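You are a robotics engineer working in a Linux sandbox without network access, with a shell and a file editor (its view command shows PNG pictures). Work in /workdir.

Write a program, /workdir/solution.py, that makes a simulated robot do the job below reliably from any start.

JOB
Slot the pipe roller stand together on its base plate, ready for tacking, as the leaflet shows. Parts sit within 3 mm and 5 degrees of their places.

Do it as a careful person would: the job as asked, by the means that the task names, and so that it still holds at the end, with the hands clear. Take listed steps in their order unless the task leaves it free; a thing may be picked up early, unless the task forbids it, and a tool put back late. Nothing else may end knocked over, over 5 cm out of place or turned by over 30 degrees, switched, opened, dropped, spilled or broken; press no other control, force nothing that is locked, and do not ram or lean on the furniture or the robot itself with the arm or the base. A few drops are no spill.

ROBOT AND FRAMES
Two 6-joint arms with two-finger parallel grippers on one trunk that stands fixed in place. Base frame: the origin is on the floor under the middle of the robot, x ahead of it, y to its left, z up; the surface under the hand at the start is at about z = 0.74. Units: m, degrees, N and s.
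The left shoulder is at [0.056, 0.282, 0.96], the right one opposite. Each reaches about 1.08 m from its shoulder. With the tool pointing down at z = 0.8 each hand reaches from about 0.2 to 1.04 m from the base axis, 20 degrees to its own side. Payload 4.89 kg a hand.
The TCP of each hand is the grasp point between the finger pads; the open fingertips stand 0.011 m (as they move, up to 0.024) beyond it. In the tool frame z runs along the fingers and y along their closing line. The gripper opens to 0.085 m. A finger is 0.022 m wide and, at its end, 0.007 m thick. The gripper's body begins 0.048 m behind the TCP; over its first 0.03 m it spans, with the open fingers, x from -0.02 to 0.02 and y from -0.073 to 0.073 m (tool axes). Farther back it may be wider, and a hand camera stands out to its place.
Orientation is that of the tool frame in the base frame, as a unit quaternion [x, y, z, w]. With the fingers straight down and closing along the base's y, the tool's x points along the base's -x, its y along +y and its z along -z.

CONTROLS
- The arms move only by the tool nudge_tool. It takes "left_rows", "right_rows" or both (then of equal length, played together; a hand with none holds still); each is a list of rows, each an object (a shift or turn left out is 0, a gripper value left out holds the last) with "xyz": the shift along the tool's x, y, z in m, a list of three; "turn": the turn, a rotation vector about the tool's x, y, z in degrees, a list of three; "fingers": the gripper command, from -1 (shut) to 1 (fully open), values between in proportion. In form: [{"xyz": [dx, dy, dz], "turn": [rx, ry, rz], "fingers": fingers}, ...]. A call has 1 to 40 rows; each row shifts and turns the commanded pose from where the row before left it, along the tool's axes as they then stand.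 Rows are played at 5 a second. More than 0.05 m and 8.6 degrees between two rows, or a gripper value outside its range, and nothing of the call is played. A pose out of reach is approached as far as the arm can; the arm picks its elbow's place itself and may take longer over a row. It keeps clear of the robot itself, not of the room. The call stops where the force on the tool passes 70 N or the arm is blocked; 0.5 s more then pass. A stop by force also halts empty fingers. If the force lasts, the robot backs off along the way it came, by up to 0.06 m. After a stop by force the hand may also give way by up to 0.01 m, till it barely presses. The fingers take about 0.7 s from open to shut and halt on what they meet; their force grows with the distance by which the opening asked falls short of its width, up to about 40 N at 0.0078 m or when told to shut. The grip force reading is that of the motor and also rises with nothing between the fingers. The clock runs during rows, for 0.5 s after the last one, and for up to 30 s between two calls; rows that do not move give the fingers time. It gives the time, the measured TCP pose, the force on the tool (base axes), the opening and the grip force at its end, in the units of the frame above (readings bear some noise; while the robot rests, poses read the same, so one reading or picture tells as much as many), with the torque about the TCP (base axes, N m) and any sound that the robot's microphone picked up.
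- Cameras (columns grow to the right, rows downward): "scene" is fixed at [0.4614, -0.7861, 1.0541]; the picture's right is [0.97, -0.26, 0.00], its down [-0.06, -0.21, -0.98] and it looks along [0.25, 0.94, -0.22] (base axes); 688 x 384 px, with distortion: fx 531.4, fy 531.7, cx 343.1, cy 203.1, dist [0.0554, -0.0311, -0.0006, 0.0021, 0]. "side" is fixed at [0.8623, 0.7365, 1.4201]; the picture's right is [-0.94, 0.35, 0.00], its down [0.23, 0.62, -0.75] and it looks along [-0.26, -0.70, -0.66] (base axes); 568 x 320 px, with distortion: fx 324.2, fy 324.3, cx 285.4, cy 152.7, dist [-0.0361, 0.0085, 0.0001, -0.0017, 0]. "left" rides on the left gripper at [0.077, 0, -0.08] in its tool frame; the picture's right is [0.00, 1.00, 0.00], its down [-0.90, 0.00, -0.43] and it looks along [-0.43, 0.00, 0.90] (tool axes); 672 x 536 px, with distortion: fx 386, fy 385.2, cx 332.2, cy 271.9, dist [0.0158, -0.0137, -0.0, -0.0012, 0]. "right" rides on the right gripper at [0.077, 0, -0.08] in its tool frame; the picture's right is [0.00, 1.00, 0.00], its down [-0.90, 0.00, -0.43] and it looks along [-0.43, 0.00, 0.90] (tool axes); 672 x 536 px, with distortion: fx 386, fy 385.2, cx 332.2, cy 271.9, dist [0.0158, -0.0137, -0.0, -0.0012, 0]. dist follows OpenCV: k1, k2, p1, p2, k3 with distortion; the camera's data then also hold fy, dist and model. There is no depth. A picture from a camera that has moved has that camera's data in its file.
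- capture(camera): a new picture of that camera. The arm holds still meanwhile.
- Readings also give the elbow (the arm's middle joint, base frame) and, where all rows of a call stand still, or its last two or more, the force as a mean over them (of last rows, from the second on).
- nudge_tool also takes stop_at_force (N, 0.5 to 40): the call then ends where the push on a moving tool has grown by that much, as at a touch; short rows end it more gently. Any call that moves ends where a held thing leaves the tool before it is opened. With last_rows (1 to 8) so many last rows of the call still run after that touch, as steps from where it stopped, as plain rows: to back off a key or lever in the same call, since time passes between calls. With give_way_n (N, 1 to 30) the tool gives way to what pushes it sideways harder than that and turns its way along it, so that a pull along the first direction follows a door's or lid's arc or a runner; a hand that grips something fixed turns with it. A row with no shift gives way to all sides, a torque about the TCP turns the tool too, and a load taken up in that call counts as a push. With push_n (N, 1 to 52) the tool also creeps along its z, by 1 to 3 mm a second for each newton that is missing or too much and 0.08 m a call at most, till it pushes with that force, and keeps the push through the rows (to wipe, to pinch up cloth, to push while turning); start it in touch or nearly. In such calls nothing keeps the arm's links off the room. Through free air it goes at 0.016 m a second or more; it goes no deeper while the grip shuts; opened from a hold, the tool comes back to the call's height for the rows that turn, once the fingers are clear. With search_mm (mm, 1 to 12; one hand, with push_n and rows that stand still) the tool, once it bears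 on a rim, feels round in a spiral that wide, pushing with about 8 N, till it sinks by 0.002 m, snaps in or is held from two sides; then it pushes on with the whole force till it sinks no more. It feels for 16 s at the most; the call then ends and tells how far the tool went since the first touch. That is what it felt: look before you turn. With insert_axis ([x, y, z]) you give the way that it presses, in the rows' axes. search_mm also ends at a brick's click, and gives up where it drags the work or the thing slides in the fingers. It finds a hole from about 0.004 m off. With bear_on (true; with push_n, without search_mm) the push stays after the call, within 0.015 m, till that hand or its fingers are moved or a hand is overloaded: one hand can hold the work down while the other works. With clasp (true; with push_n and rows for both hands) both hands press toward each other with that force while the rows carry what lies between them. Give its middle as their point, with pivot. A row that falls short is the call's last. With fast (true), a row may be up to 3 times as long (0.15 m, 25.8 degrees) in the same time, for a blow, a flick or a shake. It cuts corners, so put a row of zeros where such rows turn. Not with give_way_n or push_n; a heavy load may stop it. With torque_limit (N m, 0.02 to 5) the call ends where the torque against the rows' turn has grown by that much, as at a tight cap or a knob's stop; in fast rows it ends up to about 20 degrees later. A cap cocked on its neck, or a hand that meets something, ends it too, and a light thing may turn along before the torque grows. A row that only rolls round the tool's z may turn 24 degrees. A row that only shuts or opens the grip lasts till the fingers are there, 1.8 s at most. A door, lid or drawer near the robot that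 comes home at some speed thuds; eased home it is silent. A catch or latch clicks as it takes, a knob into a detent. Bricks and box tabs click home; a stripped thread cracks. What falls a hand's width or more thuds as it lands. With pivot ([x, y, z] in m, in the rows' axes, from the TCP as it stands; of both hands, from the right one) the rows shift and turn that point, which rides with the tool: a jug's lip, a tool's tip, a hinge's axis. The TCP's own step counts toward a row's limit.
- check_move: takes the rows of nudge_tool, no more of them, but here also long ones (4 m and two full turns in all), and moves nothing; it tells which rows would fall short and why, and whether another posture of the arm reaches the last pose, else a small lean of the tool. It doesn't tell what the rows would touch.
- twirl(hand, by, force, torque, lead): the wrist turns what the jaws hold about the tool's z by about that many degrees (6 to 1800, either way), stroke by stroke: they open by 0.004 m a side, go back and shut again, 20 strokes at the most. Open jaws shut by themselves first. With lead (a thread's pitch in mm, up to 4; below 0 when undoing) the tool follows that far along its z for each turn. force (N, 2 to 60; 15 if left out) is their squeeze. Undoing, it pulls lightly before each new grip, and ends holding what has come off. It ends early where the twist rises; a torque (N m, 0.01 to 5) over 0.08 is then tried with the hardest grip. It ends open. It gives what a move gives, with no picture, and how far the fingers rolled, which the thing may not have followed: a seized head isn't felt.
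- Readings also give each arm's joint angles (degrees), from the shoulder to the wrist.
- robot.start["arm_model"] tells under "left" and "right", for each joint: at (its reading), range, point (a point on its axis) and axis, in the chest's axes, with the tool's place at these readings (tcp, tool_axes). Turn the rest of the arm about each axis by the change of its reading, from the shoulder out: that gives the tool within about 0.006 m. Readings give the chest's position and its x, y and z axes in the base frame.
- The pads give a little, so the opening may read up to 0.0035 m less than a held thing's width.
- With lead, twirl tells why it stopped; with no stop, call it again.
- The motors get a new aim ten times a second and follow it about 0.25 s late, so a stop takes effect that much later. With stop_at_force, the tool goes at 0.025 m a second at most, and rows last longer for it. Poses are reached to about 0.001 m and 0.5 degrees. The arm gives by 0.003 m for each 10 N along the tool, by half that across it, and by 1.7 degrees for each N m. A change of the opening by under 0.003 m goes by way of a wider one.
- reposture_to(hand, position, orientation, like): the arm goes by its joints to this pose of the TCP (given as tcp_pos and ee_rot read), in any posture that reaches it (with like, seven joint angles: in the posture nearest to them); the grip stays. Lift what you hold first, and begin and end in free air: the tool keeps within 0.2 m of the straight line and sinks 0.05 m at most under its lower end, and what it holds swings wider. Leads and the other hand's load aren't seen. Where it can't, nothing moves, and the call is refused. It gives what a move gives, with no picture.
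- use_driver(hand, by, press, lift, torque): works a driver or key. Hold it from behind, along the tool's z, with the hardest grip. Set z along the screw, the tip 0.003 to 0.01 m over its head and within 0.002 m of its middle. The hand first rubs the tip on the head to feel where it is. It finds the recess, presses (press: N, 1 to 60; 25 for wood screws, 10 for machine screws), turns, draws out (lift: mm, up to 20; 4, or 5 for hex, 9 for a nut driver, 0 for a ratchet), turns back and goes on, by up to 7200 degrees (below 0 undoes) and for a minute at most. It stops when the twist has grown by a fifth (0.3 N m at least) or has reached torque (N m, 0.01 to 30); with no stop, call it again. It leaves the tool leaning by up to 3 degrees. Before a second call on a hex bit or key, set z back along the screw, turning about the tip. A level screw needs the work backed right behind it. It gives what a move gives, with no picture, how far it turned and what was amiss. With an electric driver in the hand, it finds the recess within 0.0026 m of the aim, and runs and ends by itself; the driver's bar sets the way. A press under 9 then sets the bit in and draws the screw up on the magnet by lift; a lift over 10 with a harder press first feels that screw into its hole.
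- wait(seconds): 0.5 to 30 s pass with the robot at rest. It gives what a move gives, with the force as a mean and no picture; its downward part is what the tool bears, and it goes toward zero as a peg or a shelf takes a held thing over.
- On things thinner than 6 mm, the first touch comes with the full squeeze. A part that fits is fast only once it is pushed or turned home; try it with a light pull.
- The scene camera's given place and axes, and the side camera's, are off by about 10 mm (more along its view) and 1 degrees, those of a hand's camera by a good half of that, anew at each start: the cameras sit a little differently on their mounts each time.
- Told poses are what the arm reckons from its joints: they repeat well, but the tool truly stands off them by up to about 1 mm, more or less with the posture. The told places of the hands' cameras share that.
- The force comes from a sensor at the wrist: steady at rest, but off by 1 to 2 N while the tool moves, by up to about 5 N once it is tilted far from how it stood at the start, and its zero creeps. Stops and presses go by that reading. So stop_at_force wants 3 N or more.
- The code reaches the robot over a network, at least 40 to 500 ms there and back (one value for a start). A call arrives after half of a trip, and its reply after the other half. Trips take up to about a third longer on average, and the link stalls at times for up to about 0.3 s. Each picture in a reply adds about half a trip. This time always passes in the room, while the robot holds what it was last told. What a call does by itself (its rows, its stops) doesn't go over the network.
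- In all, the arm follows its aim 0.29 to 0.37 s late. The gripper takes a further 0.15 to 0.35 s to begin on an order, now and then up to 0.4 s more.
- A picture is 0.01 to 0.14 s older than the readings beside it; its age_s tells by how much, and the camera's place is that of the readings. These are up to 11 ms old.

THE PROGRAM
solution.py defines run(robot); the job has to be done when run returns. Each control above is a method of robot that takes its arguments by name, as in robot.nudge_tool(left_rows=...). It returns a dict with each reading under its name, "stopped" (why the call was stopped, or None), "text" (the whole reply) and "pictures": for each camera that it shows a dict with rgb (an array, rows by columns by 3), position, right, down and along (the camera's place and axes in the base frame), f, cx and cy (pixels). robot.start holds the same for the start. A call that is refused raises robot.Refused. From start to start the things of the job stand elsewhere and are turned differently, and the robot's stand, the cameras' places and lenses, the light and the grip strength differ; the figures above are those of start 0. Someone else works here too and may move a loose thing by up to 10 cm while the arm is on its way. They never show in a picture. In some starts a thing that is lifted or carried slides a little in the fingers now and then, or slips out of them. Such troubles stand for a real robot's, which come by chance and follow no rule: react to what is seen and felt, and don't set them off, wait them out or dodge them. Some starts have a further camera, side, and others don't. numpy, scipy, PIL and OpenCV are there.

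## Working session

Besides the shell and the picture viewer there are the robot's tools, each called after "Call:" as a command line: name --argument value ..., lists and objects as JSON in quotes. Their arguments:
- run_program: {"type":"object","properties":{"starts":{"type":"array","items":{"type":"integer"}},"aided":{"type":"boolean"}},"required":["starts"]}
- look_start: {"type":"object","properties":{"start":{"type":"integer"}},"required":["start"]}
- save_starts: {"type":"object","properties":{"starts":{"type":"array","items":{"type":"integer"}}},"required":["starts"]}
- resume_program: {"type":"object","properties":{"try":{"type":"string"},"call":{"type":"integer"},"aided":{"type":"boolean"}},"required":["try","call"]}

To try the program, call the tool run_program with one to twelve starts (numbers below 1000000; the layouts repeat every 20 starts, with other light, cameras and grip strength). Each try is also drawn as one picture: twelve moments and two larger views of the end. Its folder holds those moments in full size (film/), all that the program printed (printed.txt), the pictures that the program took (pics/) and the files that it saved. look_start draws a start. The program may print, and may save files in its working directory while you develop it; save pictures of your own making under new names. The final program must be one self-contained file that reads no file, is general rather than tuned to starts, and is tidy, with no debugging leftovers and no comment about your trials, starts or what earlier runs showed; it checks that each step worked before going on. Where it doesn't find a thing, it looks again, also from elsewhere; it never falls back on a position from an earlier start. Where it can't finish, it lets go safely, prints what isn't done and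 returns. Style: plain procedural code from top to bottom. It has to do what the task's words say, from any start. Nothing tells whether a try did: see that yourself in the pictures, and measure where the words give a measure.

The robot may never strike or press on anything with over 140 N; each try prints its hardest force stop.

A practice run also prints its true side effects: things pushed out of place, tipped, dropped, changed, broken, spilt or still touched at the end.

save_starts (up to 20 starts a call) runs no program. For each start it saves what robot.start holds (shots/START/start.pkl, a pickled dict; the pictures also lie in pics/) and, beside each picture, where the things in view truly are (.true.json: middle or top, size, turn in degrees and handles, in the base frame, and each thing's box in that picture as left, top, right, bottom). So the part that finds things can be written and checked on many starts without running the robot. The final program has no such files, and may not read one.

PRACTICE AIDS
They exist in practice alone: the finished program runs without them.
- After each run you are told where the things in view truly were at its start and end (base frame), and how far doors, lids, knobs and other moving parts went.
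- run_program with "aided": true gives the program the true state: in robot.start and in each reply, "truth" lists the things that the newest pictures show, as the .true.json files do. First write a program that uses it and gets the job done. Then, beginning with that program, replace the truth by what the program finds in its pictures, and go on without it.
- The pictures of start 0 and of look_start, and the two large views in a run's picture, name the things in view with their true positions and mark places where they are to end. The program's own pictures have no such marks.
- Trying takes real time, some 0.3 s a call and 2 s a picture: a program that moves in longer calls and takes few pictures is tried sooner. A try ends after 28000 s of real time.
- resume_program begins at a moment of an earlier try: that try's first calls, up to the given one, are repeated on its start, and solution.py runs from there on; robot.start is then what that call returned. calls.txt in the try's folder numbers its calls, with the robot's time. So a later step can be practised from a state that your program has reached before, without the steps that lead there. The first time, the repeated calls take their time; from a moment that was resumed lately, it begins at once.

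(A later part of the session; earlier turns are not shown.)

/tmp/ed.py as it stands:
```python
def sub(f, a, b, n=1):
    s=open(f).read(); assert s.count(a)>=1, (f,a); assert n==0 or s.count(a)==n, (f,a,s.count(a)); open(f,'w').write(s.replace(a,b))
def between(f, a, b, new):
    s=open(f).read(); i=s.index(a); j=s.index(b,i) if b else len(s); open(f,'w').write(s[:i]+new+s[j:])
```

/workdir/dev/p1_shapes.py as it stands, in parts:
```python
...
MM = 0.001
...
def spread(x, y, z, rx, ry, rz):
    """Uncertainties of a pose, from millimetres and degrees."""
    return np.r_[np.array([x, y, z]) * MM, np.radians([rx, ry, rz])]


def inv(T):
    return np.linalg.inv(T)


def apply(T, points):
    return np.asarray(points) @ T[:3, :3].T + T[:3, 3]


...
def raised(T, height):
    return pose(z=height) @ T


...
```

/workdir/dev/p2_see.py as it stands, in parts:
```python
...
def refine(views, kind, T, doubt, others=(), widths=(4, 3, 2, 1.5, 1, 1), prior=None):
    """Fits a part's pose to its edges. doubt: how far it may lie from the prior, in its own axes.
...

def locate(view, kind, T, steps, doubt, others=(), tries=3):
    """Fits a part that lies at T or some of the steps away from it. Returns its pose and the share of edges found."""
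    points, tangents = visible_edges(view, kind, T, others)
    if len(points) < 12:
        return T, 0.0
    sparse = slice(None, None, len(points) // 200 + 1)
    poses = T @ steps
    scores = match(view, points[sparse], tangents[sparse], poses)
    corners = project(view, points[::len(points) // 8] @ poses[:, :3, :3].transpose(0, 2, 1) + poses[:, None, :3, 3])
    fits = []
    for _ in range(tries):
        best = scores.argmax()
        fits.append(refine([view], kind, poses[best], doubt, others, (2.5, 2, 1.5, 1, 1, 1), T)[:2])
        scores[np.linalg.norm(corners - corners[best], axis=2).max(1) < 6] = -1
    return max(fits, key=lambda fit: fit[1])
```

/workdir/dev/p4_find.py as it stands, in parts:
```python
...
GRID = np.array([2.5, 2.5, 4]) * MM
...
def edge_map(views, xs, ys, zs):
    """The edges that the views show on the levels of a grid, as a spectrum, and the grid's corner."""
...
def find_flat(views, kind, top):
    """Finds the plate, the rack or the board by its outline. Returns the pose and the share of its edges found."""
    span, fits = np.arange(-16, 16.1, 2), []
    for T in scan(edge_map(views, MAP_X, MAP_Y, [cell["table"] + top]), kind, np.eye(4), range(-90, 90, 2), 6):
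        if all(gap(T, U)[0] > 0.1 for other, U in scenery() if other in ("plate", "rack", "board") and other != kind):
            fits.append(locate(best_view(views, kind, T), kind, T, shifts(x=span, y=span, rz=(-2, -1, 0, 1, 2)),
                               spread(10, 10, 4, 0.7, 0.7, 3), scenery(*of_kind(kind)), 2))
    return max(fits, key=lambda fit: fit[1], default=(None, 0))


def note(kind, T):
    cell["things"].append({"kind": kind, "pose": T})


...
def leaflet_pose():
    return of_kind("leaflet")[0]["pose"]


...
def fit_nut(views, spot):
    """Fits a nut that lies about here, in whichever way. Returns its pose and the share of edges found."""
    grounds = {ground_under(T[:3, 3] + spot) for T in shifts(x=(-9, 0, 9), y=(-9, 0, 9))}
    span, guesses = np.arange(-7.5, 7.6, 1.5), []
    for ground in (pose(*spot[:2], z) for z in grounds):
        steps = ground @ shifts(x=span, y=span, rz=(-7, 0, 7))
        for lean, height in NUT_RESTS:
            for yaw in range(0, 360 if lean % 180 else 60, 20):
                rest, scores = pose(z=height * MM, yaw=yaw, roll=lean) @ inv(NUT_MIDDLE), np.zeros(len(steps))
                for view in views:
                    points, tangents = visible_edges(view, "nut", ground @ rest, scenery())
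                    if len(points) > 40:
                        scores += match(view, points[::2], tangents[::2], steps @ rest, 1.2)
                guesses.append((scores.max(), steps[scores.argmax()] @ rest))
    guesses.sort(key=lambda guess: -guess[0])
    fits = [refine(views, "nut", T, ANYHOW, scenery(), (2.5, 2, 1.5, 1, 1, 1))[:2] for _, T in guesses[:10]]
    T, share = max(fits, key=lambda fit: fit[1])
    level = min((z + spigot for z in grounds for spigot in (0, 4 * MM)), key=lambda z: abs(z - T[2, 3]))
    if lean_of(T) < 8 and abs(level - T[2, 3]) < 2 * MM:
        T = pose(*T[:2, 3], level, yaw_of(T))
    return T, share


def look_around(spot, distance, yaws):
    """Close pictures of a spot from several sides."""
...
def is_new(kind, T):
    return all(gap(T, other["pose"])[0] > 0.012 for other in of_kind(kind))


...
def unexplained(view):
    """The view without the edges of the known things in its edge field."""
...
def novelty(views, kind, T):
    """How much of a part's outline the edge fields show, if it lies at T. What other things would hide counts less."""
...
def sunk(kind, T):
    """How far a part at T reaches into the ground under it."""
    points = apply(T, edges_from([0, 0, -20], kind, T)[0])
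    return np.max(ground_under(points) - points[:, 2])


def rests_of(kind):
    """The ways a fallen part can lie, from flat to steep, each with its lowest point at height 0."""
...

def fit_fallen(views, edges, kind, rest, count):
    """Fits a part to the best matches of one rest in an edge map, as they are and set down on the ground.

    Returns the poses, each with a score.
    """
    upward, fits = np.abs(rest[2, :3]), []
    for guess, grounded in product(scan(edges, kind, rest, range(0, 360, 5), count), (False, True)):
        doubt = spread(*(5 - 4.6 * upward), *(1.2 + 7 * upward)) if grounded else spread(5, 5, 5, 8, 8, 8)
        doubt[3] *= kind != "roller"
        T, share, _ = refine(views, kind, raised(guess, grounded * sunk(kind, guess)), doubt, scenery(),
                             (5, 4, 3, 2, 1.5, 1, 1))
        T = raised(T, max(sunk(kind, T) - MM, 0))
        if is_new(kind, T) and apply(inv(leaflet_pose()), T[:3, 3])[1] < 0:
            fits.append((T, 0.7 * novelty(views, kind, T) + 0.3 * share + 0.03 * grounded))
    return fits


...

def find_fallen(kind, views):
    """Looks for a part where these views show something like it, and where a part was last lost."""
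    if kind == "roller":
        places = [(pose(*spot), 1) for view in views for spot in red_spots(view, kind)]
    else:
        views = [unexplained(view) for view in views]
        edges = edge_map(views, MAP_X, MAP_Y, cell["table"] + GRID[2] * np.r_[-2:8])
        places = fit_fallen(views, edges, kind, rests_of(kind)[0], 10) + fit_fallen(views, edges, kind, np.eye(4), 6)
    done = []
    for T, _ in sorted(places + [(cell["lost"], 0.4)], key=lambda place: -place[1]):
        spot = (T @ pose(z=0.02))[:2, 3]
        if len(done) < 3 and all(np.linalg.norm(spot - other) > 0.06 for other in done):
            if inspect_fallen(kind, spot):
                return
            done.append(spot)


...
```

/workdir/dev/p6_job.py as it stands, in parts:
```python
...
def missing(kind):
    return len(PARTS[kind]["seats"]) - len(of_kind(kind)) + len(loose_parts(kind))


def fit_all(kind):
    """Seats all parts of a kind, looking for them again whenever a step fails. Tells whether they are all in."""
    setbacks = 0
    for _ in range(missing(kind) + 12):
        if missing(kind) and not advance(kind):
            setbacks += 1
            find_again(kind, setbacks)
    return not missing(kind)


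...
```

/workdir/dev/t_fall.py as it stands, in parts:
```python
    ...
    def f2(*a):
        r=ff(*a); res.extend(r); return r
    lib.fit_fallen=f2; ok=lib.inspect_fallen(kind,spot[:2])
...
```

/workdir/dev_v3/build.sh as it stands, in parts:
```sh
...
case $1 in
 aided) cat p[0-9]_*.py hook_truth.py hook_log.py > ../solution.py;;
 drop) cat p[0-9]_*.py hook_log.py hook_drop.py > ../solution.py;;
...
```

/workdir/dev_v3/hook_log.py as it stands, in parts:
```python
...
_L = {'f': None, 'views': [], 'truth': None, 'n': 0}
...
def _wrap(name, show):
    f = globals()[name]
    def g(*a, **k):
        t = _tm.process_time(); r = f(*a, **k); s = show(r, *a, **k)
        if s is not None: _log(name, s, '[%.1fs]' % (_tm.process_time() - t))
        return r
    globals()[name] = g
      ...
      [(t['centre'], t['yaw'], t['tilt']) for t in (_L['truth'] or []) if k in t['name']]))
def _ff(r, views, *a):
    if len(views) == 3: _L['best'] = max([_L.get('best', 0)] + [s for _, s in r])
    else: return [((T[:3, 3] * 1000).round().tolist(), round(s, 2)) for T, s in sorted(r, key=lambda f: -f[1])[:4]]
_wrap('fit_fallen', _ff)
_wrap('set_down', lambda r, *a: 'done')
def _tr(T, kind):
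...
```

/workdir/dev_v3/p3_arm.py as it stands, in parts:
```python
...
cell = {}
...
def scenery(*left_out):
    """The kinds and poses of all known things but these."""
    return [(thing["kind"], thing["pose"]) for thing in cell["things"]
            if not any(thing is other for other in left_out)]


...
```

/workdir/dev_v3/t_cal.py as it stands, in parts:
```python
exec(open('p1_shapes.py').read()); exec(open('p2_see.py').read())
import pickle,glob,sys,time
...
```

```bash
cd /workdir/dev; cat > /tmp/e1.py <<'EOF'
import sys; sys.path.insert(0,'/tmp')
from ed import *
between('p4_find.py','def fit_fallen(','def find_fallen(','''def fit_fallen(views, kind, T, grounded=False):
    """Fits a part that lies about as at T, or on the ground under that. Returns its pose and a score."""
    upward = np.abs(T[2, :3])
    doubt = spread(*(5 - 4.6 * upward), *(1.2 + 7 * upward)) if grounded else spread(5, 5, 5, 8, 8, 8)
    doubt[3] *= kind != "roller"
    T, share, _ = refine(views, kind, raised(T, grounded * sunk(kind, T)), doubt, scenery(), (5, 4, 3, 2, 1.5, 1, 1))
    T = raised(T, max(sunk(kind, T) - MM, 0))
    possible = is_new(kind, T) and apply(inv(leaflet_pose()), T[:3, 3])[1] < 0
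    return T, possible * (0.7 * novelty(views, kind, T) + 0.3 * share + 0.03 * grounded)


def inspect_fallen(kind, spot):
    """Looks closely for a part that lies about here, in whichever way. Notes it, and tells so, if it is there."""
    views = [unexplained(view) for view in look_around(np.r_[spot, cell["table"] + 0.02], 0.29, (-100, 0, 100))]
    span, fits = np.arange(-48, 48), []
    edges = edge_map(views, spot[0] + GRID[0] * span, spot[1] + GRID[1] * span, cell["table"] + GRID[2] * np.r_[-2:22])
    for rest in rests_of(kind):
        fits += [fit_fallen(views, kind, T, grounded)
                 for T in scan(edges, kind, rest, range(0, 360, 5), 3) for grounded in (False, True)]
        fits = [best_of(fits), fit_fallen(views, kind, best_of(fits)[0])]
        if best_of(fits)[1] > 0.56:
            break
    T, score = best_of(fits)
    if score > 0.48:
        note(kind, T)
    return score > 0.48


''')
sub('p4_find.py','''        places = fit_fallen(views, edges, kind, rests_of(kind)[0], 10) + fit_fallen(views, edges, kind, np.eye(4), 6)
''','''        places = [fit_fallen(views, kind, T, True)
                  for rest in (rests_of(kind)[0], np.eye(4)) for T in scan(edges, kind, rest, range(0, 360, 5), 10)]
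''')
sub('p2_see.py','''def locate(''','''def best_of(fits):
    return max(fits, key=lambda fit: fit[1], default=(None, 0))


def locate(''')
sub('p2_see.py','''    return max(fits, key=lambda fit: fit[1])
''','''    return best_of(fits)
''')
sub('p4_find.py','''    return max(fits, key=lambda fit: fit[1], default=(None, 0))''','''    return best_of(fits)''')
sub('p4_find.py','max(fits, key=lambda fit: fit[1])','best_of(fits)')
sub('p6_job.py','max(fits, key=lambda fit: fit[1])','best_of(fits)')
sub('p6_job.py','missing(kind) + 12','missing(kind) + 10')
between('hook_log.py','def _ff(','_wrap(\'set_down\'','''def _ff(r, views, *a):
    if len(views) == 3: _L['best'] = max(_L.get('best', 0), r[1])
    elif r[1] > .3: return ((r[0][:3, 3] * 1000).round().tolist(), round(r[1], 2))
_wrap('fit_fallen', _ff)
''')
sub('t_fall.py','r=ff(*a); res.extend(r)','r=ff(*a); res.append(r)')
EOF
python /tmp/e1.py; export OMP_NUM_THREADS=1
(timeout 500 python t_fall.py 0 > /tmp/a0 2>&1 & timeout 500 python t_fall.py 1 > /tmp/a1 2>&1; wait); cat /tmp/a0 /tmp/a1 | sort -k3,3 -k1,1 -k2n | cut -c1-100; python t_plan.py 0 1 2 | tail -5; ./build.sh log
```

```text
200 40 cheek FOUND n0.69 e1.1 l90 [([0.0, 0.08], 0), ([0.01, -0.0], 90)] 2s
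202 52 cheek FOUND n0.62 e1.1 l90 [([-0.01, -0.0], 90)] 2s
203 40 cheek FOUND n0.61 e1.0 l0 [([-0.0, -0.0], 0)] 7s
205 40 cheek FOUND n0.70 e1.4 l90 [([0.01, 0.0], 90)] 2s
205 66 cheek FOUND n0.68 e1.4 l90 [([0.04, 0.0], 90)] 2s
206 55 cheek ----- n0.31 e4.4 l2 [([0.0, -0.01], 4)] 120s
207 40 cheek FOUND n0.73 e0.8 l84 [([-0.01, 0.01], 84)] 2s
200 238 handle FOUND n0.60 e0.9 l92 [([-0.05, -0.04], 93)] 2s
201 154 handle FOUND n0.54 e2.2 l93 [([0.05, 0.09], 91), ([0.01, 0.01], 93)] 77s
202 177 handle FOUND n0.60 e1.1 l91 [([0.01, 0.01], 91)] 2s
204 176 handle FOUND n0.65 e1.1 l0 [([0.0, 0.02], 0)] 5s
205 368 handle FOUND n0.57 e0.7 l92 [([-0.0, -0.04], 93)] 1s
205 371 handle FOUND n0.56 e2.5 l91 [([0.01, -0.01], 93)] 2s
206 342 handle FOUND n0.64 e1.8 l89 [([0.0, 0.0], 90)] 2s
206 345 handle FOUND n0.60 e1.5 l88 [([0.09, -0.02], 90)] 1s
207 227 handle FOUND n0.65 e1.0 l0 [([-0.0, 0.0], 0)] 5s
200 145 roller ----- n0.17 e104.6 l33 [([-0.02, 0.01], 90)] 8s
204 141 roller FOUND n0.62 e0.5 l0 [([0.07, -0.08], 90), ([-0.0, 0.0], 90)] 2s
205 251 roller ----- n0.17 e42.9 l24 [([0.01, -0.1], 90)] 8s
205 278 roller FOUND n0.62 e0.6 l0 [([0.0, 0.0], 90)] 1s
205 312 roller FOUND n0.56 e0.6 l0 [([0.01, 0.02], 90), ([-0.0, 0.0], 90), ([-0.0, -0.0], 90), ([0.0
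206 261 roller FOUND n0.71 e0.6 l26 [([0.0, 0.0], 91), ([-0.0, -0.0], 91), ([0.01, -0.0], 65)] 3s
206 291 roller FOUND n0.69 e0.9 l33 [([-0.0, -0.0], 90), ([-0.0, -0.0], 90), ([0.0, 0.0], 57)] 3s
201 66 web FOUND n0.70 e0.5 l91 [([-0.0, -0.0], 89)] 2s
202 75 web FOUND n0.63 e1.1 l0 [([-0.0, 0.0], 0)] 5s
204 60 web FOUND n0.59 e0.9 l59 [([-0.02, 0.01], 0), ([0.02, 0.01], 0), ([-0.0, 0.0], 58), ([0.02, 0
0: n1.7l n1.7r n1.7l n1.9l c0.5l(z42) c-0.2l(z42) w-0.0l(z40) w-0.0l(z40) w-0.0l(z40) r1.3r(z12) r1.5r(z12) h-0.3r(z61) h-0.3l(z61) 17s
1: n1.7r n1.7r n5.1r D[1.1r 9->9 nut0] n2.0l c0.5l(z42) c-0.2l(z42) w-0.0l(z40) w-0.0l(z40) w0.7l(z40) r1.3r(z12) r2.3r(z12) h-0.3r(z61) h1.1l(z61) 19s
2: n1.7l n1.7l n1.7r n2.7r c0.6l(z42) c-0.1l(z42) w-0.2l(z40) w-0.2l(z40) w-0.2l(z40) r1.8r(z12) r1.8r(z12) h-0.4l(z61) h-0.2r(z61) 12s
1544 ../solution.py
```

Call:
run_program --starts '[108,114,139,300,302,303,304,309,313,316,318,319]' --aided true

```text
start 108: the program ran to its end; ended at 1088 s after 428 calls; force stops 0; side effects: none; picture: runs/014_start108/film.png
truly, at the start (base frame, m): slotted base plate middle [0.669, 0.178, 0.744], turned -179.0 degrees; cross web middle [0.626, 0.45, 0.775], turned -90.0 degrees; cross web middle [0.668, 0.45, 0.775], turned -90.0 degrees; cross web middle [0.71, 0.45, 0.775], turned -90.0 degrees; notched side cheek middle [0.752, 0.45, 0.787], turned -90.0 degrees; notched side cheek middle [0.794, 0.45, 0.787], turned -90.0 degrees; orange roller middle [0.77, -0.099, 0.777], turned -90.0 degrees; loop handle middle [0.655, -0.075, 0.779], turned -90.0 degrees; orange roller middle [0.77, -0.209, 0.777], turned -90.0 degrees; loop handle middle [0.655, -0.13, 0.779], turned -90.0 degrees; coppered weld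 nut middle [0.905, -0.1, 0.747], turned -92.0 degrees; coppered weld nut middle [0.759, -0.293, 0.747], turned 98.0 degrees; coppered weld nut middle [0.744, 0.045, 0.747], turned -154.0 degrees; coppered weld nut middle [0.652, 0.046, 0.747], turned 48.0 degrees; roller stand leaflet middle [0.953, 0.155, 0.873], turned -92.0 degrees
truly, at the end (base frame, m): slotted base plate middle [0.668, 0.178, 0.744], turned -179.0 degrees; cross web middle [0.626, 0.45, 0.775], turned -90.0 degrees; cross web middle [0.668, 0.45, 0.775], turned -90.0 degrees; cross web middle [0.71, 0.45, 0.775], turned -90.0 degrees; notched side cheek middle [0.752, 0.45, 0.787], turned -90.0 degrees; notched side cheek middle [0.794, 0.45, 0.787], turned -90.0 degrees; orange roller middle [0.77, -0.099, 0.777], turned -90.0 degrees; loop handle middle [0.655, -0.075, 0.779], turned -90.0 degrees; orange roller middle [0.77, -0.209, 0.777], turned -90.0 degrees; loop handle middle [0.655, -0.13, 0.779], turned -90.0 degrees; coppered weld nut middle [0.711, -0.033, 0.749], turned -127.0 degrees; coppered weld nut middle [0.545, 0.234, 0.751], turned 1.0 degrees; coppered weld nut middle [0.547, 0.116, 0.751], turned -179.0 degrees; coppered weld nut middle [0.788, 0.239, 0.751], turned 1.0 degrees
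Not done: 1 of the nuts not seated
Not done: 2 of the cheeks not seated
Not done: 3 of the webs not seated
Not done: 2 of the rollers not seated
Not done: 2 of the handles not seated
t=1088 real=1325 views=138

start 114: the program ran to its end; ended at 1425 s after 584 calls; force stops 0; side effects: none; picture: runs/014_start114/film.png
truly, at the start (base frame, m): slotted base plate middle [0.751, 0.007, 0.744], turned -92.0 degrees; cross web middle [0.626, 0.3, 0.775], turned -90.0 degrees; cross web middle [0.668, 0.3, 0.775], turned -90.0 degrees; cross web middle [0.71, 0.3, 0.775], turned -90.0 degrees; notched side cheek middle [0.752, 0.3, 0.787], turned -90.0 degrees; notched side cheek middle [0.794, 0.3, 0.787], turned -90.0 degrees; orange roller middle [0.77, -0.249, 0.777], turned -90.0 degrees; loop handle middle [0.655, -0.225, 0.779], turned -90.0 degrees; orange roller middle [0.77, -0.359, 0.777], turned -90.0 degrees; loop handle middle [0.655, -0.28, 0.779], turned -90.0 degrees; coppered weld nut middle [0.657, 0.012, 0.749], turned 174.0 degrees; coppered weld nut middle [0.548, -0.359, 0.747], turned 22.0 degrees; coppered weld nut middle [0.851, -0.192, 0.747], turned 1.0 degrees; coppered weld nut middle [0.811, -0.135, 0.755], turned 144.0 degrees
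truly, at the end (base frame, m): slotted base plate middle [0.751, 0.005, 0.744], turned -92.0 degrees; cross web middle [0.751, 0.005, 0.766], turned 178.0 degrees; cross web middle [0.748, -0.075, 0.766], turned 178.0 degrees; cross web middle [0.754, 0.085, 0.766], turned 178.0 degrees; notched side cheek middle [0.723, 0.006, 0.778], turned -92.0 degrees; notched side cheek middle [0.779, 0.004, 0.778], turned -92.0 degrees; orange roller middle [0.753, 0.053, 0.803], turned -92.0 degrees; loop handle middle [0.757, 0.127, 0.775], turned -93.0 degrees; orange roller middle [0.749, -0.043, 0.803], turned -92.0 degrees; loop handle middle [0.747, -0.117, 0.775], turned -92.0 degrees; coppered weld nut middle [0.816, 0.124, 0.751], turned 87.0 degrees; coppered weld nut middle [0.698, 0.13, 0.751], turned 27.0 degrees; coppered weld nut middle [0.805, -0.119, 0.751], turned 29.0 degrees; coppered weld nut middle [0.687, -0.114, 0.751], turned 88.0 degrees
t=1425 real=1619 views=140

start 139: the program ran to its end; ended at 1433 s after 524 calls; force stops 0; side effects: none; picture: runs/014_start139/film.png
truly, at the start (base frame, m): slotted base plate middle [0.776, 0.18, 0.744], turned -2.0 degrees; cross web middle [0.726, 0.35, 0.775], turned -90.0 degrees; cross web middle [0.768, 0.35, 0.775], turned -90.0 degrees; cross web middle [0.81, 0.35, 0.775], turned -90.0 degrees; notched side cheek middle [0.852, 0.35, 0.787], turned -90.0 degrees; notched side cheek middle [0.894, 0.35, 0.787], turned -90.0 degrees; orange roller middle [0.87, -0.199, 0.777], turned -90.0 degrees; loop handle middle [0.755, -0.175, 0.779], turned -90.0 degrees; orange roller middle [0.87, -0.309, 0.777], turned -90.0 degrees; loop handle middle [0.755, -0.23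, 0.779], turned -90.0 degrees; coppered weld nut middle [0.638, -0.313, 0.747], turned 84.0 degrees; coppered weld nut middle [0.754, -0.114, 0.747], turned 69.0 degrees; coppered weld nut middle [0.933, -0.11, 0.747], turned 147.0 degrees; coppered weld nut middle [1.035, -0.195, 0.747], turned 54.0 degrees
truly, at the end (base frame, m): slotted base plate middle [0.775, 0.179, 0.744], turned -2.0 degrees; cross web middle [0.695, 0.181, 0.766], turned -92.0 degrees; cross web middle [0.855, 0.177, 0.766], turned -92.0 degrees; cross web middle [0.775, 0.179, 0.766], turned -92.0 degrees; notched side cheek middle [0.775, 0.207, 0.778], turned 179.0 degrees; notched side cheek middle [0.774, 0.151, 0.778], turned 179.0 degrees; orange roller middle [0.822, 0.177, 0.803], turned -2.0 degrees; loop handle middle [0.897, 0.175, 0.775], turned 178.0 degrees; orange roller middle [0.727, 0.179, 0.803], turned -1.0 degrees; loop handle middle [0.653, 0.182, 0.775], turned -2.0 degrees; coppered weld nut middle [0.898, 0.235, 0.751], turned -61.0 degrees; coppered weld nut middle [0.651, 0.123, 0.751], turned 179.0 degrees; coppered weld nut middle [0.654, 0.241, 0.751], turned 179.0 degrees; coppered weld nut middle [0.895, 0.117, 0.751], turned 59.0 degrees
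t=1432 real=1590 views=137

start 300: the program ran to its end; ended at 880 s after 394 calls; force stops 0; side effects: none; picture: runs/014_start300/film.png
truly, at the start (base frame, m): slotted base plate middle [0.669, 0.126, 0.744], turned 17.0 degrees; cross web middle [0.626, 0.35, 0.775], turned -90.0 degrees; cross web middle [0.668, 0.35, 0.775], turned -90.0 degrees; cross web middle [0.71, 0.35, 0.775], turned -90.0 degrees; notched side cheek middle [0.752, 0.35, 0.787], turned -90.0 degrees; notched side cheek middle [0.794, 0.35, 0.787], turned -90.0 degrees; orange roller middle [0.77, -0.199, 0.777], turned -90.0 degrees; loop handle middle [0.655, -0.175, 0.779], turned -90.0 degrees; orange roller middle [0.77, -0.309, 0.777], turned -90.0 degrees; loop handle middle [0.655, -0.23, 0.779], turned -90.0 degrees; coppered weld nut middle [0.757, -0.073, 0.747], turned -86.0 degrees; coppered weld nut middle [0.674, -0.023, 0.747], turned -108.0 degrees; coppered weld nut middle [0.584, -0.056, 0.747], turned 146.0 degrees; coppered weld nut middle [0.551, -0.16, 0.747], turned -69.0 degrees
truly, at the end (base frame, m): slotted base plate middle [0.669, 0.126, 0.744], turned 17.0 degrees; cross web middle [0.746, 0.15, 0.766], turned 107.0 degrees; cross web middle [0.669, 0.126, 0.766], turned 107.0 degrees; cross web middle [0.593, 0.102, 0.766], turned 107.0 degrees; notched side cheek middle [0.661, 0.153, 0.778], turned -162.0 degrees; notched side cheek middle [0.677, 0.099, 0.778], turned -162.0 degrees; orange roller middle [0.715, 0.14, 0.803], turned -162.0 degrees; loop handle middle [0.786, 0.162, 0.775], turned -162.0 degrees; orange roller middle [0.624, 0.112, 0.803], turned -163.0 degrees; loop handle middle [0.553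, 0.089, 0.775], turned -163.0 degrees; coppered weld nut middle [0.536, 0.145, 0.751], turned -103.0 degrees; coppered weld nut middle [0.768, 0.219, 0.751], turned -162.0 degrees; coppered weld nut middle [0.571, 0.033, 0.751], turned 138.0 degrees; coppered weld nut middle [0.804, 0.106, 0.751], turned -103.0 degrees
t=880 real=1081 views=97

start 302: the program ran to its end; ended at 1466 s after 592 calls; force stops 0; side effects: none; picture: runs/014_start302/film.png
truly, at the start (base frame, m): slotted base plate middle [0.779, 0.103, 0.744], turned -71.0 degrees; cross web middle [0.676, 0.4, 0.775], turned -90.0 degrees; cross web middle [0.718, 0.4, 0.775], turned -90.0 degrees; cross web middle [0.76, 0.4, 0.775], turned -90.0 degrees; notched side cheek middle [0.802, 0.4, 0.787], turned -90.0 degrees; notched side cheek middle [0.844, 0.4, 0.787], turned -90.0 degrees; orange roller middle [0.82, -0.149, 0.777], turned -90.0 degrees; loop handle middle [0.705, -0.125, 0.779], turned -90.0 degrees; orange roller middle [0.82, -0.259, 0.777], turned -90.0 degrees; loop handle middle [0.705, -0.18, 0.779], turned -90.0 degrees; coppered weld nut middle [0.809, 0.04, 0.755], turned -14.0 degrees; coppered weld nut middle [0.61, -0.284, 0.747], turned -132.0 degrees; coppered weld nut middle [0.938, -0.135, 0.747], turned -83.0 degrees; coppered weld nut middle [0.759, -0.051, 0.755], turned -33.0 degrees
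truly, at the end (base frame, m): slotted base plate middle [0.781, 0.101, 0.744], turned -73.0 degrees; cross web middle [0.804, 0.024, 0.766], turned -163.0 degrees; cross web middle [0.781, 0.101, 0.766], turned -163.0 degrees; cross web middle [0.757, 0.177, 0.766], turned -163.0 degrees; notched side cheek middle [0.808, 0.109, 0.778], turned 107.0 degrees; notched side cheek middle [0.754, 0.092, 0.778], turned 107.0 degrees; orange roller middle [0.796, 0.056, 0.803], turned -73.0 degrees; loop handle middle [0.745, 0.217, 0.775], turned -73.0 degrees; orange roller middle [0.765, 0.147, 0.803], turned -73.0 degrees; loop handle middle [0.817, -0.016, 0.775], turned -73.0 degrees; coppered weld nut middle [0.689, 0.199, 0.751], turned -13.0 degrees; coppered weld nut middle [0.801, 0.235, 0.751], turned 168.0 degrees; coppered weld nut middle [0.874, 0.002, 0.751], turned -73.0 degrees; coppered weld nut middle [0.761, -0.033, 0.751], turned -13.0 degrees
t=1466 real=1910 views=144

start 303: the program ran to its end; ended at 1012 s after 391 calls; force stops 0; side effects: none; picture: runs/014_start303/film.png
truly, at the start (base frame, m): slotted base plate middle [0.701, 0.067, 0.744], turned -98.0 degrees; cross web middle [0.676, 0.35, 0.775], turned -90.0 degrees; cross web middle [0.718, 0.35, 0.775], turned -90.0 degrees; cross web middle [0.76, 0.35, 0.775], turned -90.0 degrees; notched side cheek middle [0.802, 0.35, 0.787], turned -90.0 degrees; notched side cheek middle [0.844, 0.35, 0.787], turned -90.0 degrees; orange roller middle [0.82, -0.199, 0.777], turned -90.0 degrees; loop handle middle [0.705, -0.175, 0.779], turned -90.0 degrees; orange roller middle [0.82, -0.309, 0.777], turned -90.0 degrees; loop handle middle [0.705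, -0.23, 0.779], turned -90.0 degrees; coppered weld nut middle [0.556, -0.269, 0.747], turned 131.0 degrees; coppered weld nut middle [0.812, -0.446, 0.747], turned 138.0 degrees; coppered weld nut middle [0.83, -0.128, 0.747], turned -31.0 degrees; coppered weld nut middle [0.898, -0.281, 0.747], turned -153.0 degrees
truly, at the end (base frame, m): slotted base plate middle [0.701, 0.067, 0.744], turned -98.0 degrees; cross web middle [0.712, 0.146, 0.766], turned -8.0 degrees; cross web middle [0.69, -0.012, 0.766], turned 172.0 degrees; cross web middle [0.701, 0.067, 0.766], turned 172.0 degrees; notched side cheek middle [0.673, 0.071, 0.778], turned 82.0 degrees; notched side cheek middle [0.729, 0.062, 0.778], turned 82.0 degrees; orange roller middle [0.708, 0.114, 0.803], turned -99.0 degrees; loop handle middle [0.719, 0.187, 0.775], turned -98.0 degrees; orange roller middle [0.694, 0.019, 0.803], turned -99.0 degrees; loop handle middle [0.684, -0.054, 0.775], turned -98.0 degrees; coppered weld nut middle [0.777, 0.179, 0.751], turned 142.0 degrees; coppered weld nut middle [0.742, -0.063, 0.751], turned 141.0 degrees; coppered weld nut middle [0.66, 0.196, 0.751], turned 22.0 degrees; coppered weld nut middle [0.625, -0.045, 0.751], turned -159.0 degrees
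t=1012 real=1212 views=97

start 304: the program ran to its end; ended at 1087 s after 450 calls; force stops 0; side effects: none; picture: runs/014_start304/film.png
truly, at the start (base frame, m): slotted base plate middle [0.657, 0.009, 0.744], turned 90.0 degrees; cross web middle [0.626, 0.3, 0.775], turned -90.0 degrees; cross web middle [0.668, 0.3, 0.775], turned -90.0 degrees; cross web middle [0.71, 0.3, 0.775], turned -90.0 degrees; notched side cheek middle [0.752, 0.3, 0.787], turned -90.0 degrees; notched side cheek middle [0.794, 0.3, 0.787], turned -90.0 degrees; orange roller middle [0.77, -0.249, 0.777], turned -90.0 degrees; loop handle middle [0.655, -0.225, 0.779], turned -90.0 degrees; orange roller middle [0.77, -0.359, 0.777], turned -90.0 degrees; loop handle middle [0.655, -0.28, 0.779], turned -90.0 degrees; coppered weld nut middle [0.521, -0.119, 0.747], turned 122.0 degrees; coppered weld nut middle [0.557, -0.481, 0.747], turned 18.0 degrees; coppered weld nut middle [0.853, -0.479, 0.747], turned -47.0 degrees; coppered weld nut middle [0.502, -0.328, 0.747], turned 0.0 degrees
truly, at the end (base frame, m): slotted base plate middle [0.657, 0.01, 0.744], turned 89.0 degrees; cross web middle [0.658, 0.09, 0.766], turned -1.0 degrees; cross web middle [0.657, 0.01, 0.766], turned -1.0 degrees; cross web middle [0.656, -0.07, 0.766], turned -1.0 degrees; notched side cheek middle [0.685, 0.01, 0.778], turned -91.0 degrees; notched side cheek middle [0.629, 0.011, 0.779], turned 89.0 degrees; orange roller middle [0.658, 0.059, 0.803], turned -91.0 degrees; loop handle middle [0.656, -0.112, 0.775], turned -91.0 degrees; orange roller middle [0.658, -0.037, 0.803], turned -91.0 degrees; loop handle middle [0.66, 0.133, 0.775], turned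 -91.0 degrees; coppered weld nut middle [0.718, 0.131, 0.751], turned 149.0 degrees; coppered weld nut middle [0.596, -0.111, 0.751], turned 29.0 degrees; coppered weld nut middle [0.6, 0.133, 0.751], turned -31.0 degrees; coppered weld nut middle [0.715, -0.113, 0.751], turned 29.0 degrees
t=1087 real=1413 views=111

start 309: the program ran to its end; ended at 2597 s after 920 calls; force stops 0; side effects: none; picture: runs/014_start309/film.png
truly, at the start (base frame, m): slotted base plate middle [0.704, 0.007, 0.744], turned -17.0 degrees; cross web middle [0.626, 0.3, 0.775], turned -90.0 degrees; cross web middle [0.668, 0.3, 0.775], turned -90.0 degrees; cross web middle [0.71, 0.3, 0.775], turned -90.0 degrees; notched side cheek middle [0.752, 0.3, 0.787], turned -90.0 degrees; notched side cheek middle [0.794, 0.3, 0.787], turned -90.0 degrees; orange roller middle [0.77, -0.249, 0.777], turned -90.0 degrees; loop handle middle [0.655, -0.225, 0.779], turned -90.0 degrees; orange roller middle [0.77, -0.359, 0.777], turned -90.0 degrees; loop handle middle [0.655, -0.28, 0.779], turned -90.0 degrees; coppered weld nut middle [0.82, -0.476, 0.747], turned -33.0 degrees; coppered weld nut middle [0.787, 0.036, 0.755], turned -37.0 degrees; coppered weld nut middle [0.766, -0.091, 0.755], turned 155.0 degrees; coppered weld nut middle [0.952, -0.294, 0.747], turned -172.0 degrees
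truly, at the end (base frame, m): slotted base plate middle [0.704, 0.007, 0.744], turned -17.0 degrees; cross web middle [0.626, 0.3, 0.775], turned -90.0 degrees; cross web middle [0.668, 0.3, 0.775], turned -90.0 degrees; cross web middle [0.71, 0.3, 0.775], turned -90.0 degrees; notched side cheek middle [0.78, 0.144, 0.748], turned -45.0 degrees; notched side cheek middle [0.695, -0.019, 0.778], turned -17.0 degrees; orange roller middle [0.77, -0.249, 0.777], turned -90.0 degrees; loop handle middle [0.655, -0.225, 0.779], turned -90.0 degrees; orange roller middle [0.77, -0.359, 0.777], turned -90.0 degrees; loop handle middle [0.655, -0.28, 0.779], turned -90.0 degrees; coppered weld nut middle [0.569, -0.014, 0.751], turned -17.0 degrees; coppered weld nut middle [0.605, 0.1, 0.751], turned -16.0 degrees; coppered weld nut middle [0.803, -0.085, 0.751], turned 163.0 degrees; coppered weld nut middle [0.838, 0.028, 0.751], turned 164.0 degrees
Not done: 2 of the cheeks not seated
Not done: 3 of the webs not seated
Not done: 2 of the rollers not seated
Not done: 2 of the handles not seated
t=2597 real=3251 views=335

start 313: the program ran to its end; ended at 1478 s after 660 calls; force stops 0; side effects: none; picture: runs/014_start313/film.png
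truly, at the start (base frame, m): slotted base plate middle [0.746, 0.036, 0.744], turned -102.0 degrees; cross web middle [0.676, 0.35, 0.775], turned -90.0 degrees; cross web middle [0.718, 0.35, 0.775], turned -90.0 degrees; cross web middle [0.76, 0.35, 0.775], turned -90.0 degrees; notched side cheek middle [0.802, 0.35, 0.787], turned -90.0 degrees; notched side cheek middle [0.844, 0.35, 0.787], turned -90.0 degrees; orange roller middle [0.82, -0.199, 0.777], turned -90.0 degrees; loop handle middle [0.705, -0.175, 0.779], turned -90.0 degrees; orange roller middle [0.82, -0.309, 0.777], turned -90.0 degrees; loop handle middle [0.705, -0.23, 0.779], turned -90.0 degrees; coppered weld nut middle [0.761, -0.013, 0.755], turned 92.0 degrees; coppered weld nut middle [0.772, -0.081, 0.755], turned 109.0 degrees; coppered weld nut middle [0.579, 0.005, 0.747], turned 45.0 degrees; coppered weld nut middle [0.569, -0.064, 0.747], turned 125.0 degrees
truly, at the end (base frame, m): slotted base plate middle [0.746, 0.036, 0.744], turned -102.0 degrees; cross web middle [0.747, 0.036, 0.766], turned -12.0 degrees; cross web middle [0.762, 0.115, 0.766], turned -12.0 degrees; cross web middle [0.73, -0.042, 0.766], turned -12.0 degrees; notched side cheek middle [0.719, 0.042, 0.778], turned 78.0 degrees; notched side cheek middle [0.774, 0.03, 0.778], turned 78.0 degrees; orange roller middle [0.757, 0.083, 0.803], turned -102.0 degrees; loop handle middle [0.722, -0.084, 0.775], turned -102.0 degrees; orange roller middle [0.736, -0.01, 0.803], turned -102.0 degrees; loop handle middle [0.771, 0.156, 0.775], turned -101.0 degrees; coppered weld nut middle [0.83, 0.144, 0.751], turned 78.0 degrees; coppered weld nut middle [0.779, -0.095, 0.751], turned 78.0 degrees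; coppered weld nut middle [0.714, 0.167, 0.751], turned 18.0 degrees; coppered weld nut middle [0.663, -0.071, 0.751], turned 138.0 degrees
t=1478 real=2012 views=197

start 316: the program ran to its end; ended at 1025 s after 430 calls; force stops 0; side effects: none; picture: runs/014_start316/film.png
truly, at the start (base frame, m): slotted base plate middle [0.608, 0.021, 0.744], turned -109.0 degrees; cross web middle [0.576, 0.3, 0.775], turned -90.0 degrees; cross web middle [0.618, 0.3, 0.775], turned -90.0 degrees; cross web middle [0.66, 0.3, 0.775], turned -90.0 degrees; notched side cheek middle [0.702, 0.3, 0.787], turned -90.0 degrees; notched side cheek middle [0.744, 0.3, 0.787], turned -90.0 degrees; orange roller middle [0.72, -0.249, 0.777], turned -90.0 degrees; loop handle middle [0.605, -0.225, 0.779], turned -90.0 degrees; orange roller middle [0.72, -0.359, 0.777], turned -90.0 degrees; loop handle middle [0.605, -0.28, 0.779], turned -90.0 degrees; coppered weld nut middle [0.528, -0.025, 0.755], turned -39.0 degrees; coppered weld nut middle [0.651, -0.486, 0.747], turned -132.0 degrees; coppered weld nut middle [0.52, -0.466, 0.747], turned -84.0 degrees; coppered weld nut middle [0.494, -0.22, 0.747], turned 150.0 degrees; roller stand leaflet middle [0.961, 0.042, 0.873], turned -94.0 degrees
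truly, at the end (base frame, m): slotted base plate middle [0.607, 0.022, 0.744], turned -109.0 degrees; cross web middle [0.581, -0.054, 0.766], turned -19.0 degrees; cross web middle [0.633, 0.097, 0.766], turned -19.0 degrees; cross web middle [0.607, 0.022, 0.766], turned -19.0 degrees; notched side cheek middle [0.581, 0.031, 0.779], turned 71.0 degrees; notched side cheek middle [0.634, 0.012, 0.779], turned 71.0 degrees; orange roller middle [0.592, -0.023, 0.803], turned -110.0 degrees; loop handle middle [0.648, 0.136, 0.775], turned -109.0 degrees; orange roller middle [0.624, 0.067, 0.803], turned -109.0 degrees; loop handle middle [0.567, -0.094, 0.775], turned -109.0 degrees; coppered weld nut middle [0.623, -0.113, 0.751], turned -49.0 degrees; coppered weld nut middle [0.512, -0.074, 0.751], turned -169.0 degrees; coppered weld nut middle [0.591, 0.156, 0.751], turned -109.0 degrees; coppered weld nut middle [0.703, 0.117, 0.751], turned 131.0 degrees
t=1025 real=1230 views=111

start 318: the program ran to its end; ended at 996 s after 422 calls; force stops 0; side effects: none; picture: runs/014_start318/film.png
truly, at the start (base frame, m): slotted base plate middle [0.658, 0.027, 0.744], turned -87.0 degrees; cross web middle [0.626, 0.3, 0.775], turned -90.0 degrees; cross web middle [0.668, 0.3, 0.775], turned -90.0 degrees; cross web middle [0.71, 0.3, 0.775], turned -90.0 degrees; notched side cheek middle [0.752, 0.3, 0.787], turned -90.0 degrees; notched side cheek middle [0.794, 0.3, 0.787], turned -90.0 degrees; orange roller middle [0.77, -0.249, 0.777], turned -90.0 degrees; loop handle middle [0.655, -0.225, 0.779], turned -90.0 degrees; orange roller middle [0.77, -0.359, 0.777], turned -90.0 degrees; loop handle middle [0.655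, -0.28, 0.779], turned -90.0 degrees; coppered weld nut middle [0.819, -0.121, 0.747], turned 161.0 degrees; coppered weld nut middle [0.821, -0.517, 0.747], turned -78.0 degrees; coppered weld nut middle [0.858, -0.41, 0.747], turned 32.0 degrees; coppered weld nut middle [0.532, -0.187, 0.747], turned 72.0 degrees
truly, at the end (base frame, m): slotted base plate middle [0.658, 0.027, 0.744], turned -87.0 degrees; cross web middle [0.663, -0.053, 0.766], turned -177.0 degrees; cross web middle [0.658, 0.027, 0.766], turned -177.0 degrees; cross web middle [0.654, 0.107, 0.766], turned -177.0 degrees; notched side cheek middle [0.686, 0.029, 0.778], turned 93.0 degrees; notched side cheek middle [0.63, 0.026, 0.778], turned 93.0 degrees; orange roller middle [0.66, -0.02, 0.803], turned -87.0 degrees; loop handle middle [0.665, -0.095, 0.775], turned -87.0 degrees; orange roller middle [0.655, 0.075, 0.803], turned -87.0 degrees; loop handle middle [0.651, 0.149, 0.775], turned -87.0 degrees; coppered weld nut middle [0.606, -0.097, 0.751], turned 153.0 degrees; coppered weld nut middle [0.592, 0.146, 0.751], turned -87.0 degrees; coppered weld nut middle [0.723, -0.091, 0.751], turned 33.0 degrees; coppered weld nut middle [0.71, 0.152, 0.751], turned 93.0 degrees
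t=996 real=1194 views=106

start 319: the program ran to its end; ended at 1040 s after 424 calls; force stops 0; side effects: none; picture: runs/014_start319/film.png
truly, at the start (base frame, m): slotted base plate middle [0.776, 0.18, 0.744], turned -2.0 degrees; cross web middle [0.726, 0.35, 0.775], turned -90.0 degrees; cross web middle [0.768, 0.35, 0.775], turned -90.0 degrees; cross web middle [0.81, 0.35, 0.775], turned -90.0 degrees; notched side cheek middle [0.852, 0.35, 0.787], turned -90.0 degrees; notched side cheek middle [0.894, 0.35, 0.787], turned -90.0 degrees; orange roller middle [0.87, -0.199, 0.777], turned -90.0 degrees; loop handle middle [0.755, -0.175, 0.779], turned -90.0 degrees; orange roller middle [0.87, -0.309, 0.777], turned -90.0 degrees; loop handle middle [0.755, -0.23, 0.779], turned -90.0 degrees; coppered weld nut middle [0.638, -0.313, 0.747], turned 84.0 degrees; coppered weld nut middle [0.754, -0.114, 0.747], turned 69.0 degrees; coppered weld nut middle [0.933, -0.11, 0.747], turned 147.0 degrees; coppered weld nut middle [1.035, -0.194, 0.747], turned 54.0 degrees
truly, at the end (base frame, m): slotted base plate middle [0.776, 0.18, 0.744], turned -2.0 degrees; cross web middle [0.696, 0.183, 0.766], turned 88.0 degrees; cross web middle [0.776, 0.18, 0.766], turned -92.0 degrees; cross web middle [0.856, 0.177, 0.766], turned -92.0 degrees; notched side cheek middle [0.777, 0.208, 0.778], turned 178.0 degrees; notched side cheek middle [0.775, 0.152, 0.778], turned 178.0 degrees; orange roller middle [0.824, 0.18, 0.803], turned -2.0 degrees; loop handle middle [0.898, 0.175, 0.775], turned 178.0 degrees; orange roller middle [0.728, 0.182, 0.803], turned -2.0 degrees; loop handle middle [0.654, 0.185, 0.775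], turned -2.0 degrees; coppered weld nut middle [0.652, 0.126, 0.751], turned 118.0 degrees; coppered weld nut middle [0.9, 0.235, 0.751], turned -122.0 degrees; coppered weld nut middle [0.656, 0.244, 0.751], turned 178.0 degrees; coppered weld nut middle [0.895, 0.116, 0.751], turned 58.0 degrees
t=1040 real=1275 views=104
```

```bash
cd /workdir/runs; cat > /tmp/ev2.sh <<'EOF'
#!/bin/bash
grep -E "next_step|inspect_fallen|inspect_nut|fit_nut|hand_over|review|left the tool|Traceback|grasp ==> False|place ==> False|pick ==> False|refused|70 N|set_down" /workdir/runs/$1/log.txt | sed -E 's/ +/ /g; s/np.float64//g; s/array//g; s/ \[[0-9.]+s\]//; s/ grip \[.*\] w/ w/; s/next_step //; s/inspect_fallen/insp/' | cut -c1-${2:-170}
EOF
chmod +x /tmp/ev2.sh; /tmp/ev2.sh 014_start108 | head -70
```

```text
 161.8 fit_nut v24 [651.51 45.38 749.5 ] yaw 17 lean 0 share 0.80 truth [([0.652, 0.046, 0.747], 48.0, 0)]
 161.8 inspect_nut ==> True
 186.9 fit_nut v26 [ 904.96 -100.05 749.5 ] yaw -2 lean 0 share 0.81 truth [([0.905, -0.1, 0.747], -92.0, 0)]
 186.9 inspect_nut ==> True
 207.1 fit_nut v28 [ 758.29 -292.74 749.5 ] yaw 7 lean 0 share 0.74 truth [([0.759, -0.293, 0.747], 98.0, 0)]
 207.1 inspect_nut ==> True
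 231.6 fit_nut v30 [743.8 44.59 749.5 ] yaw -5 lean 0 share 0.79 truth [([0.744, 0.045, 0.747], -154.0, 0)]
 231.6 inspect_nut ==> True
 231.6 seat nut at [743.8 44.59 744. ] lean 0 -> [122. 59.] lean 0 left cost 1.7 tool lean 0/0 w19
 264.4 #102 left {} p [789.3 239. 786.8] F [0.4, 1.3, 0.4] w 0.0 stopped in row 8 (left hand): the held thing left the tool
 267.4 place ==> False
 319.3 fit_nut v40 [790.19 238.56 753.5 ] yaw 33 lean 0 share 0.82 truth [([0.79, 0.239, 0.751], -177.0, 0)]
 319.3 inspect_nut ==> True
 319.3 seat nut at [790.19 238.56 748. ] lean 0 -> [-122. -59.] lean 0 left cost 3.7 tool lean 0/0 w19
 373.0 review ==> True seated nut [-0.41 0.17 0.02 0. -0.32 -0.08] [0.92, 0.91, 0.41] [([0.548, 0.117, 0.751], -179.0, 0)]
 373.0 seat nut at [651.51 45.38 744. ] lean 0 -> [122. 59.] lean 0 left cost 1.7 tool lean 0/0 w19
 430.6 review ==> True seated nut [-0.12 -0.63 0.04 -0.36 -0. -0.66] [0.92, 0.92, 0.48] [([0.788, 0.239, 0.751], 1.0, 0)]
 430.6 seat nut at [ 758.29 -292.74 744. ] lean 0 -> [-122. 59.] lean 0 right cost 1.8 tool lean 0/0 w19
 487.6 review ==> True seated nut [ 0.11 0.26 0.13 0.41 -0.66 -0.34] [0.9, 0.9, 0.49] [([0.545, 0.234, 0.751], 1.0, 0)]
 487.6 seat nut at [ 904.96 -100.05 744. ] lean 0 -> [122. -59.] lean 0 right cost 2.3 tool lean 10/10 w19
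 509.7 #206 right {} p [787. 116.3 911.4] F [0.0, 0.6, 0.1] w 0.0 stopped in row 13 (right hand): the held thing left the tool
 513.0 place ==> False
 563.5 fit_nut v64 [851.5 368.73 749.85] yaw 172 lean 91 share 0.21 truth []
 563.5 inspect_nut ==> False
 563.5 none
 611.4 fit_nut v72 [787.76 -88.42 762.23] yaw -20 lean 47 share 0.95 truth []
 611.4 inspect_nut ==> True
 611.4 none
 678.2 fit_nut v80 [708.64 -31.85 749.41] yaw -127 lean 91 share 0.78 truth [([0.711, -0.033, 0.749], -127.0, 90)]
 678.2 inspect_nut ==> True
 678.2 none
 736.3 fit_nut v88 [1136.57 -425.24 749.5 ] yaw -7 lean 0 share 0.63 truth []
 736.3 inspect_nut ==> False
 736.3 none
 786.9 fit_nut v96 [708.49 -31.56 749.77] yaw -127 lean 90 share 0.75 truth [([0.711, -0.033, 0.749], -127.0, 90)]
 786.9 inspect_nut ==> True
 786.9 none
 849.5 fit_nut v104 [708.53 -31.94 749.98] yaw -127 lean 90 share 0.76 truth [([0.711, -0.033, 0.749], -127.0, 90)]
 849.5 inspect_nut ==> True
 849.5 none
 907.1 fit_nut v112 [1131.23 -426.35 745.5 ] yaw 33 lean 0 share 0.58 truth []
 907.1 inspect_nut ==> False
 907.1 none
 958.0 fit_nut v120 [708.2 -31.85 750.65] yaw -128 lean 90 share 0.75 truth [([0.711, -0.033, 0.749], -127.0, 90)]
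 958.0 inspect_nut ==> True
 958.0 none
1021.1 fit_nut v128 [1096.17 -231.12 745.5 ] yaw -7 lean 0 share 0.00 truth []
1021.1 inspect_nut ==> False
1040.8 fit_nut v130 [708.41 -31.91 749.7 ] yaw -127 lean 90 share 0.75 truth [([0.711, -0.033, 0.749], -127.0, 90)]
1040.8 inspect_nut ==> True
1040.8 none
```

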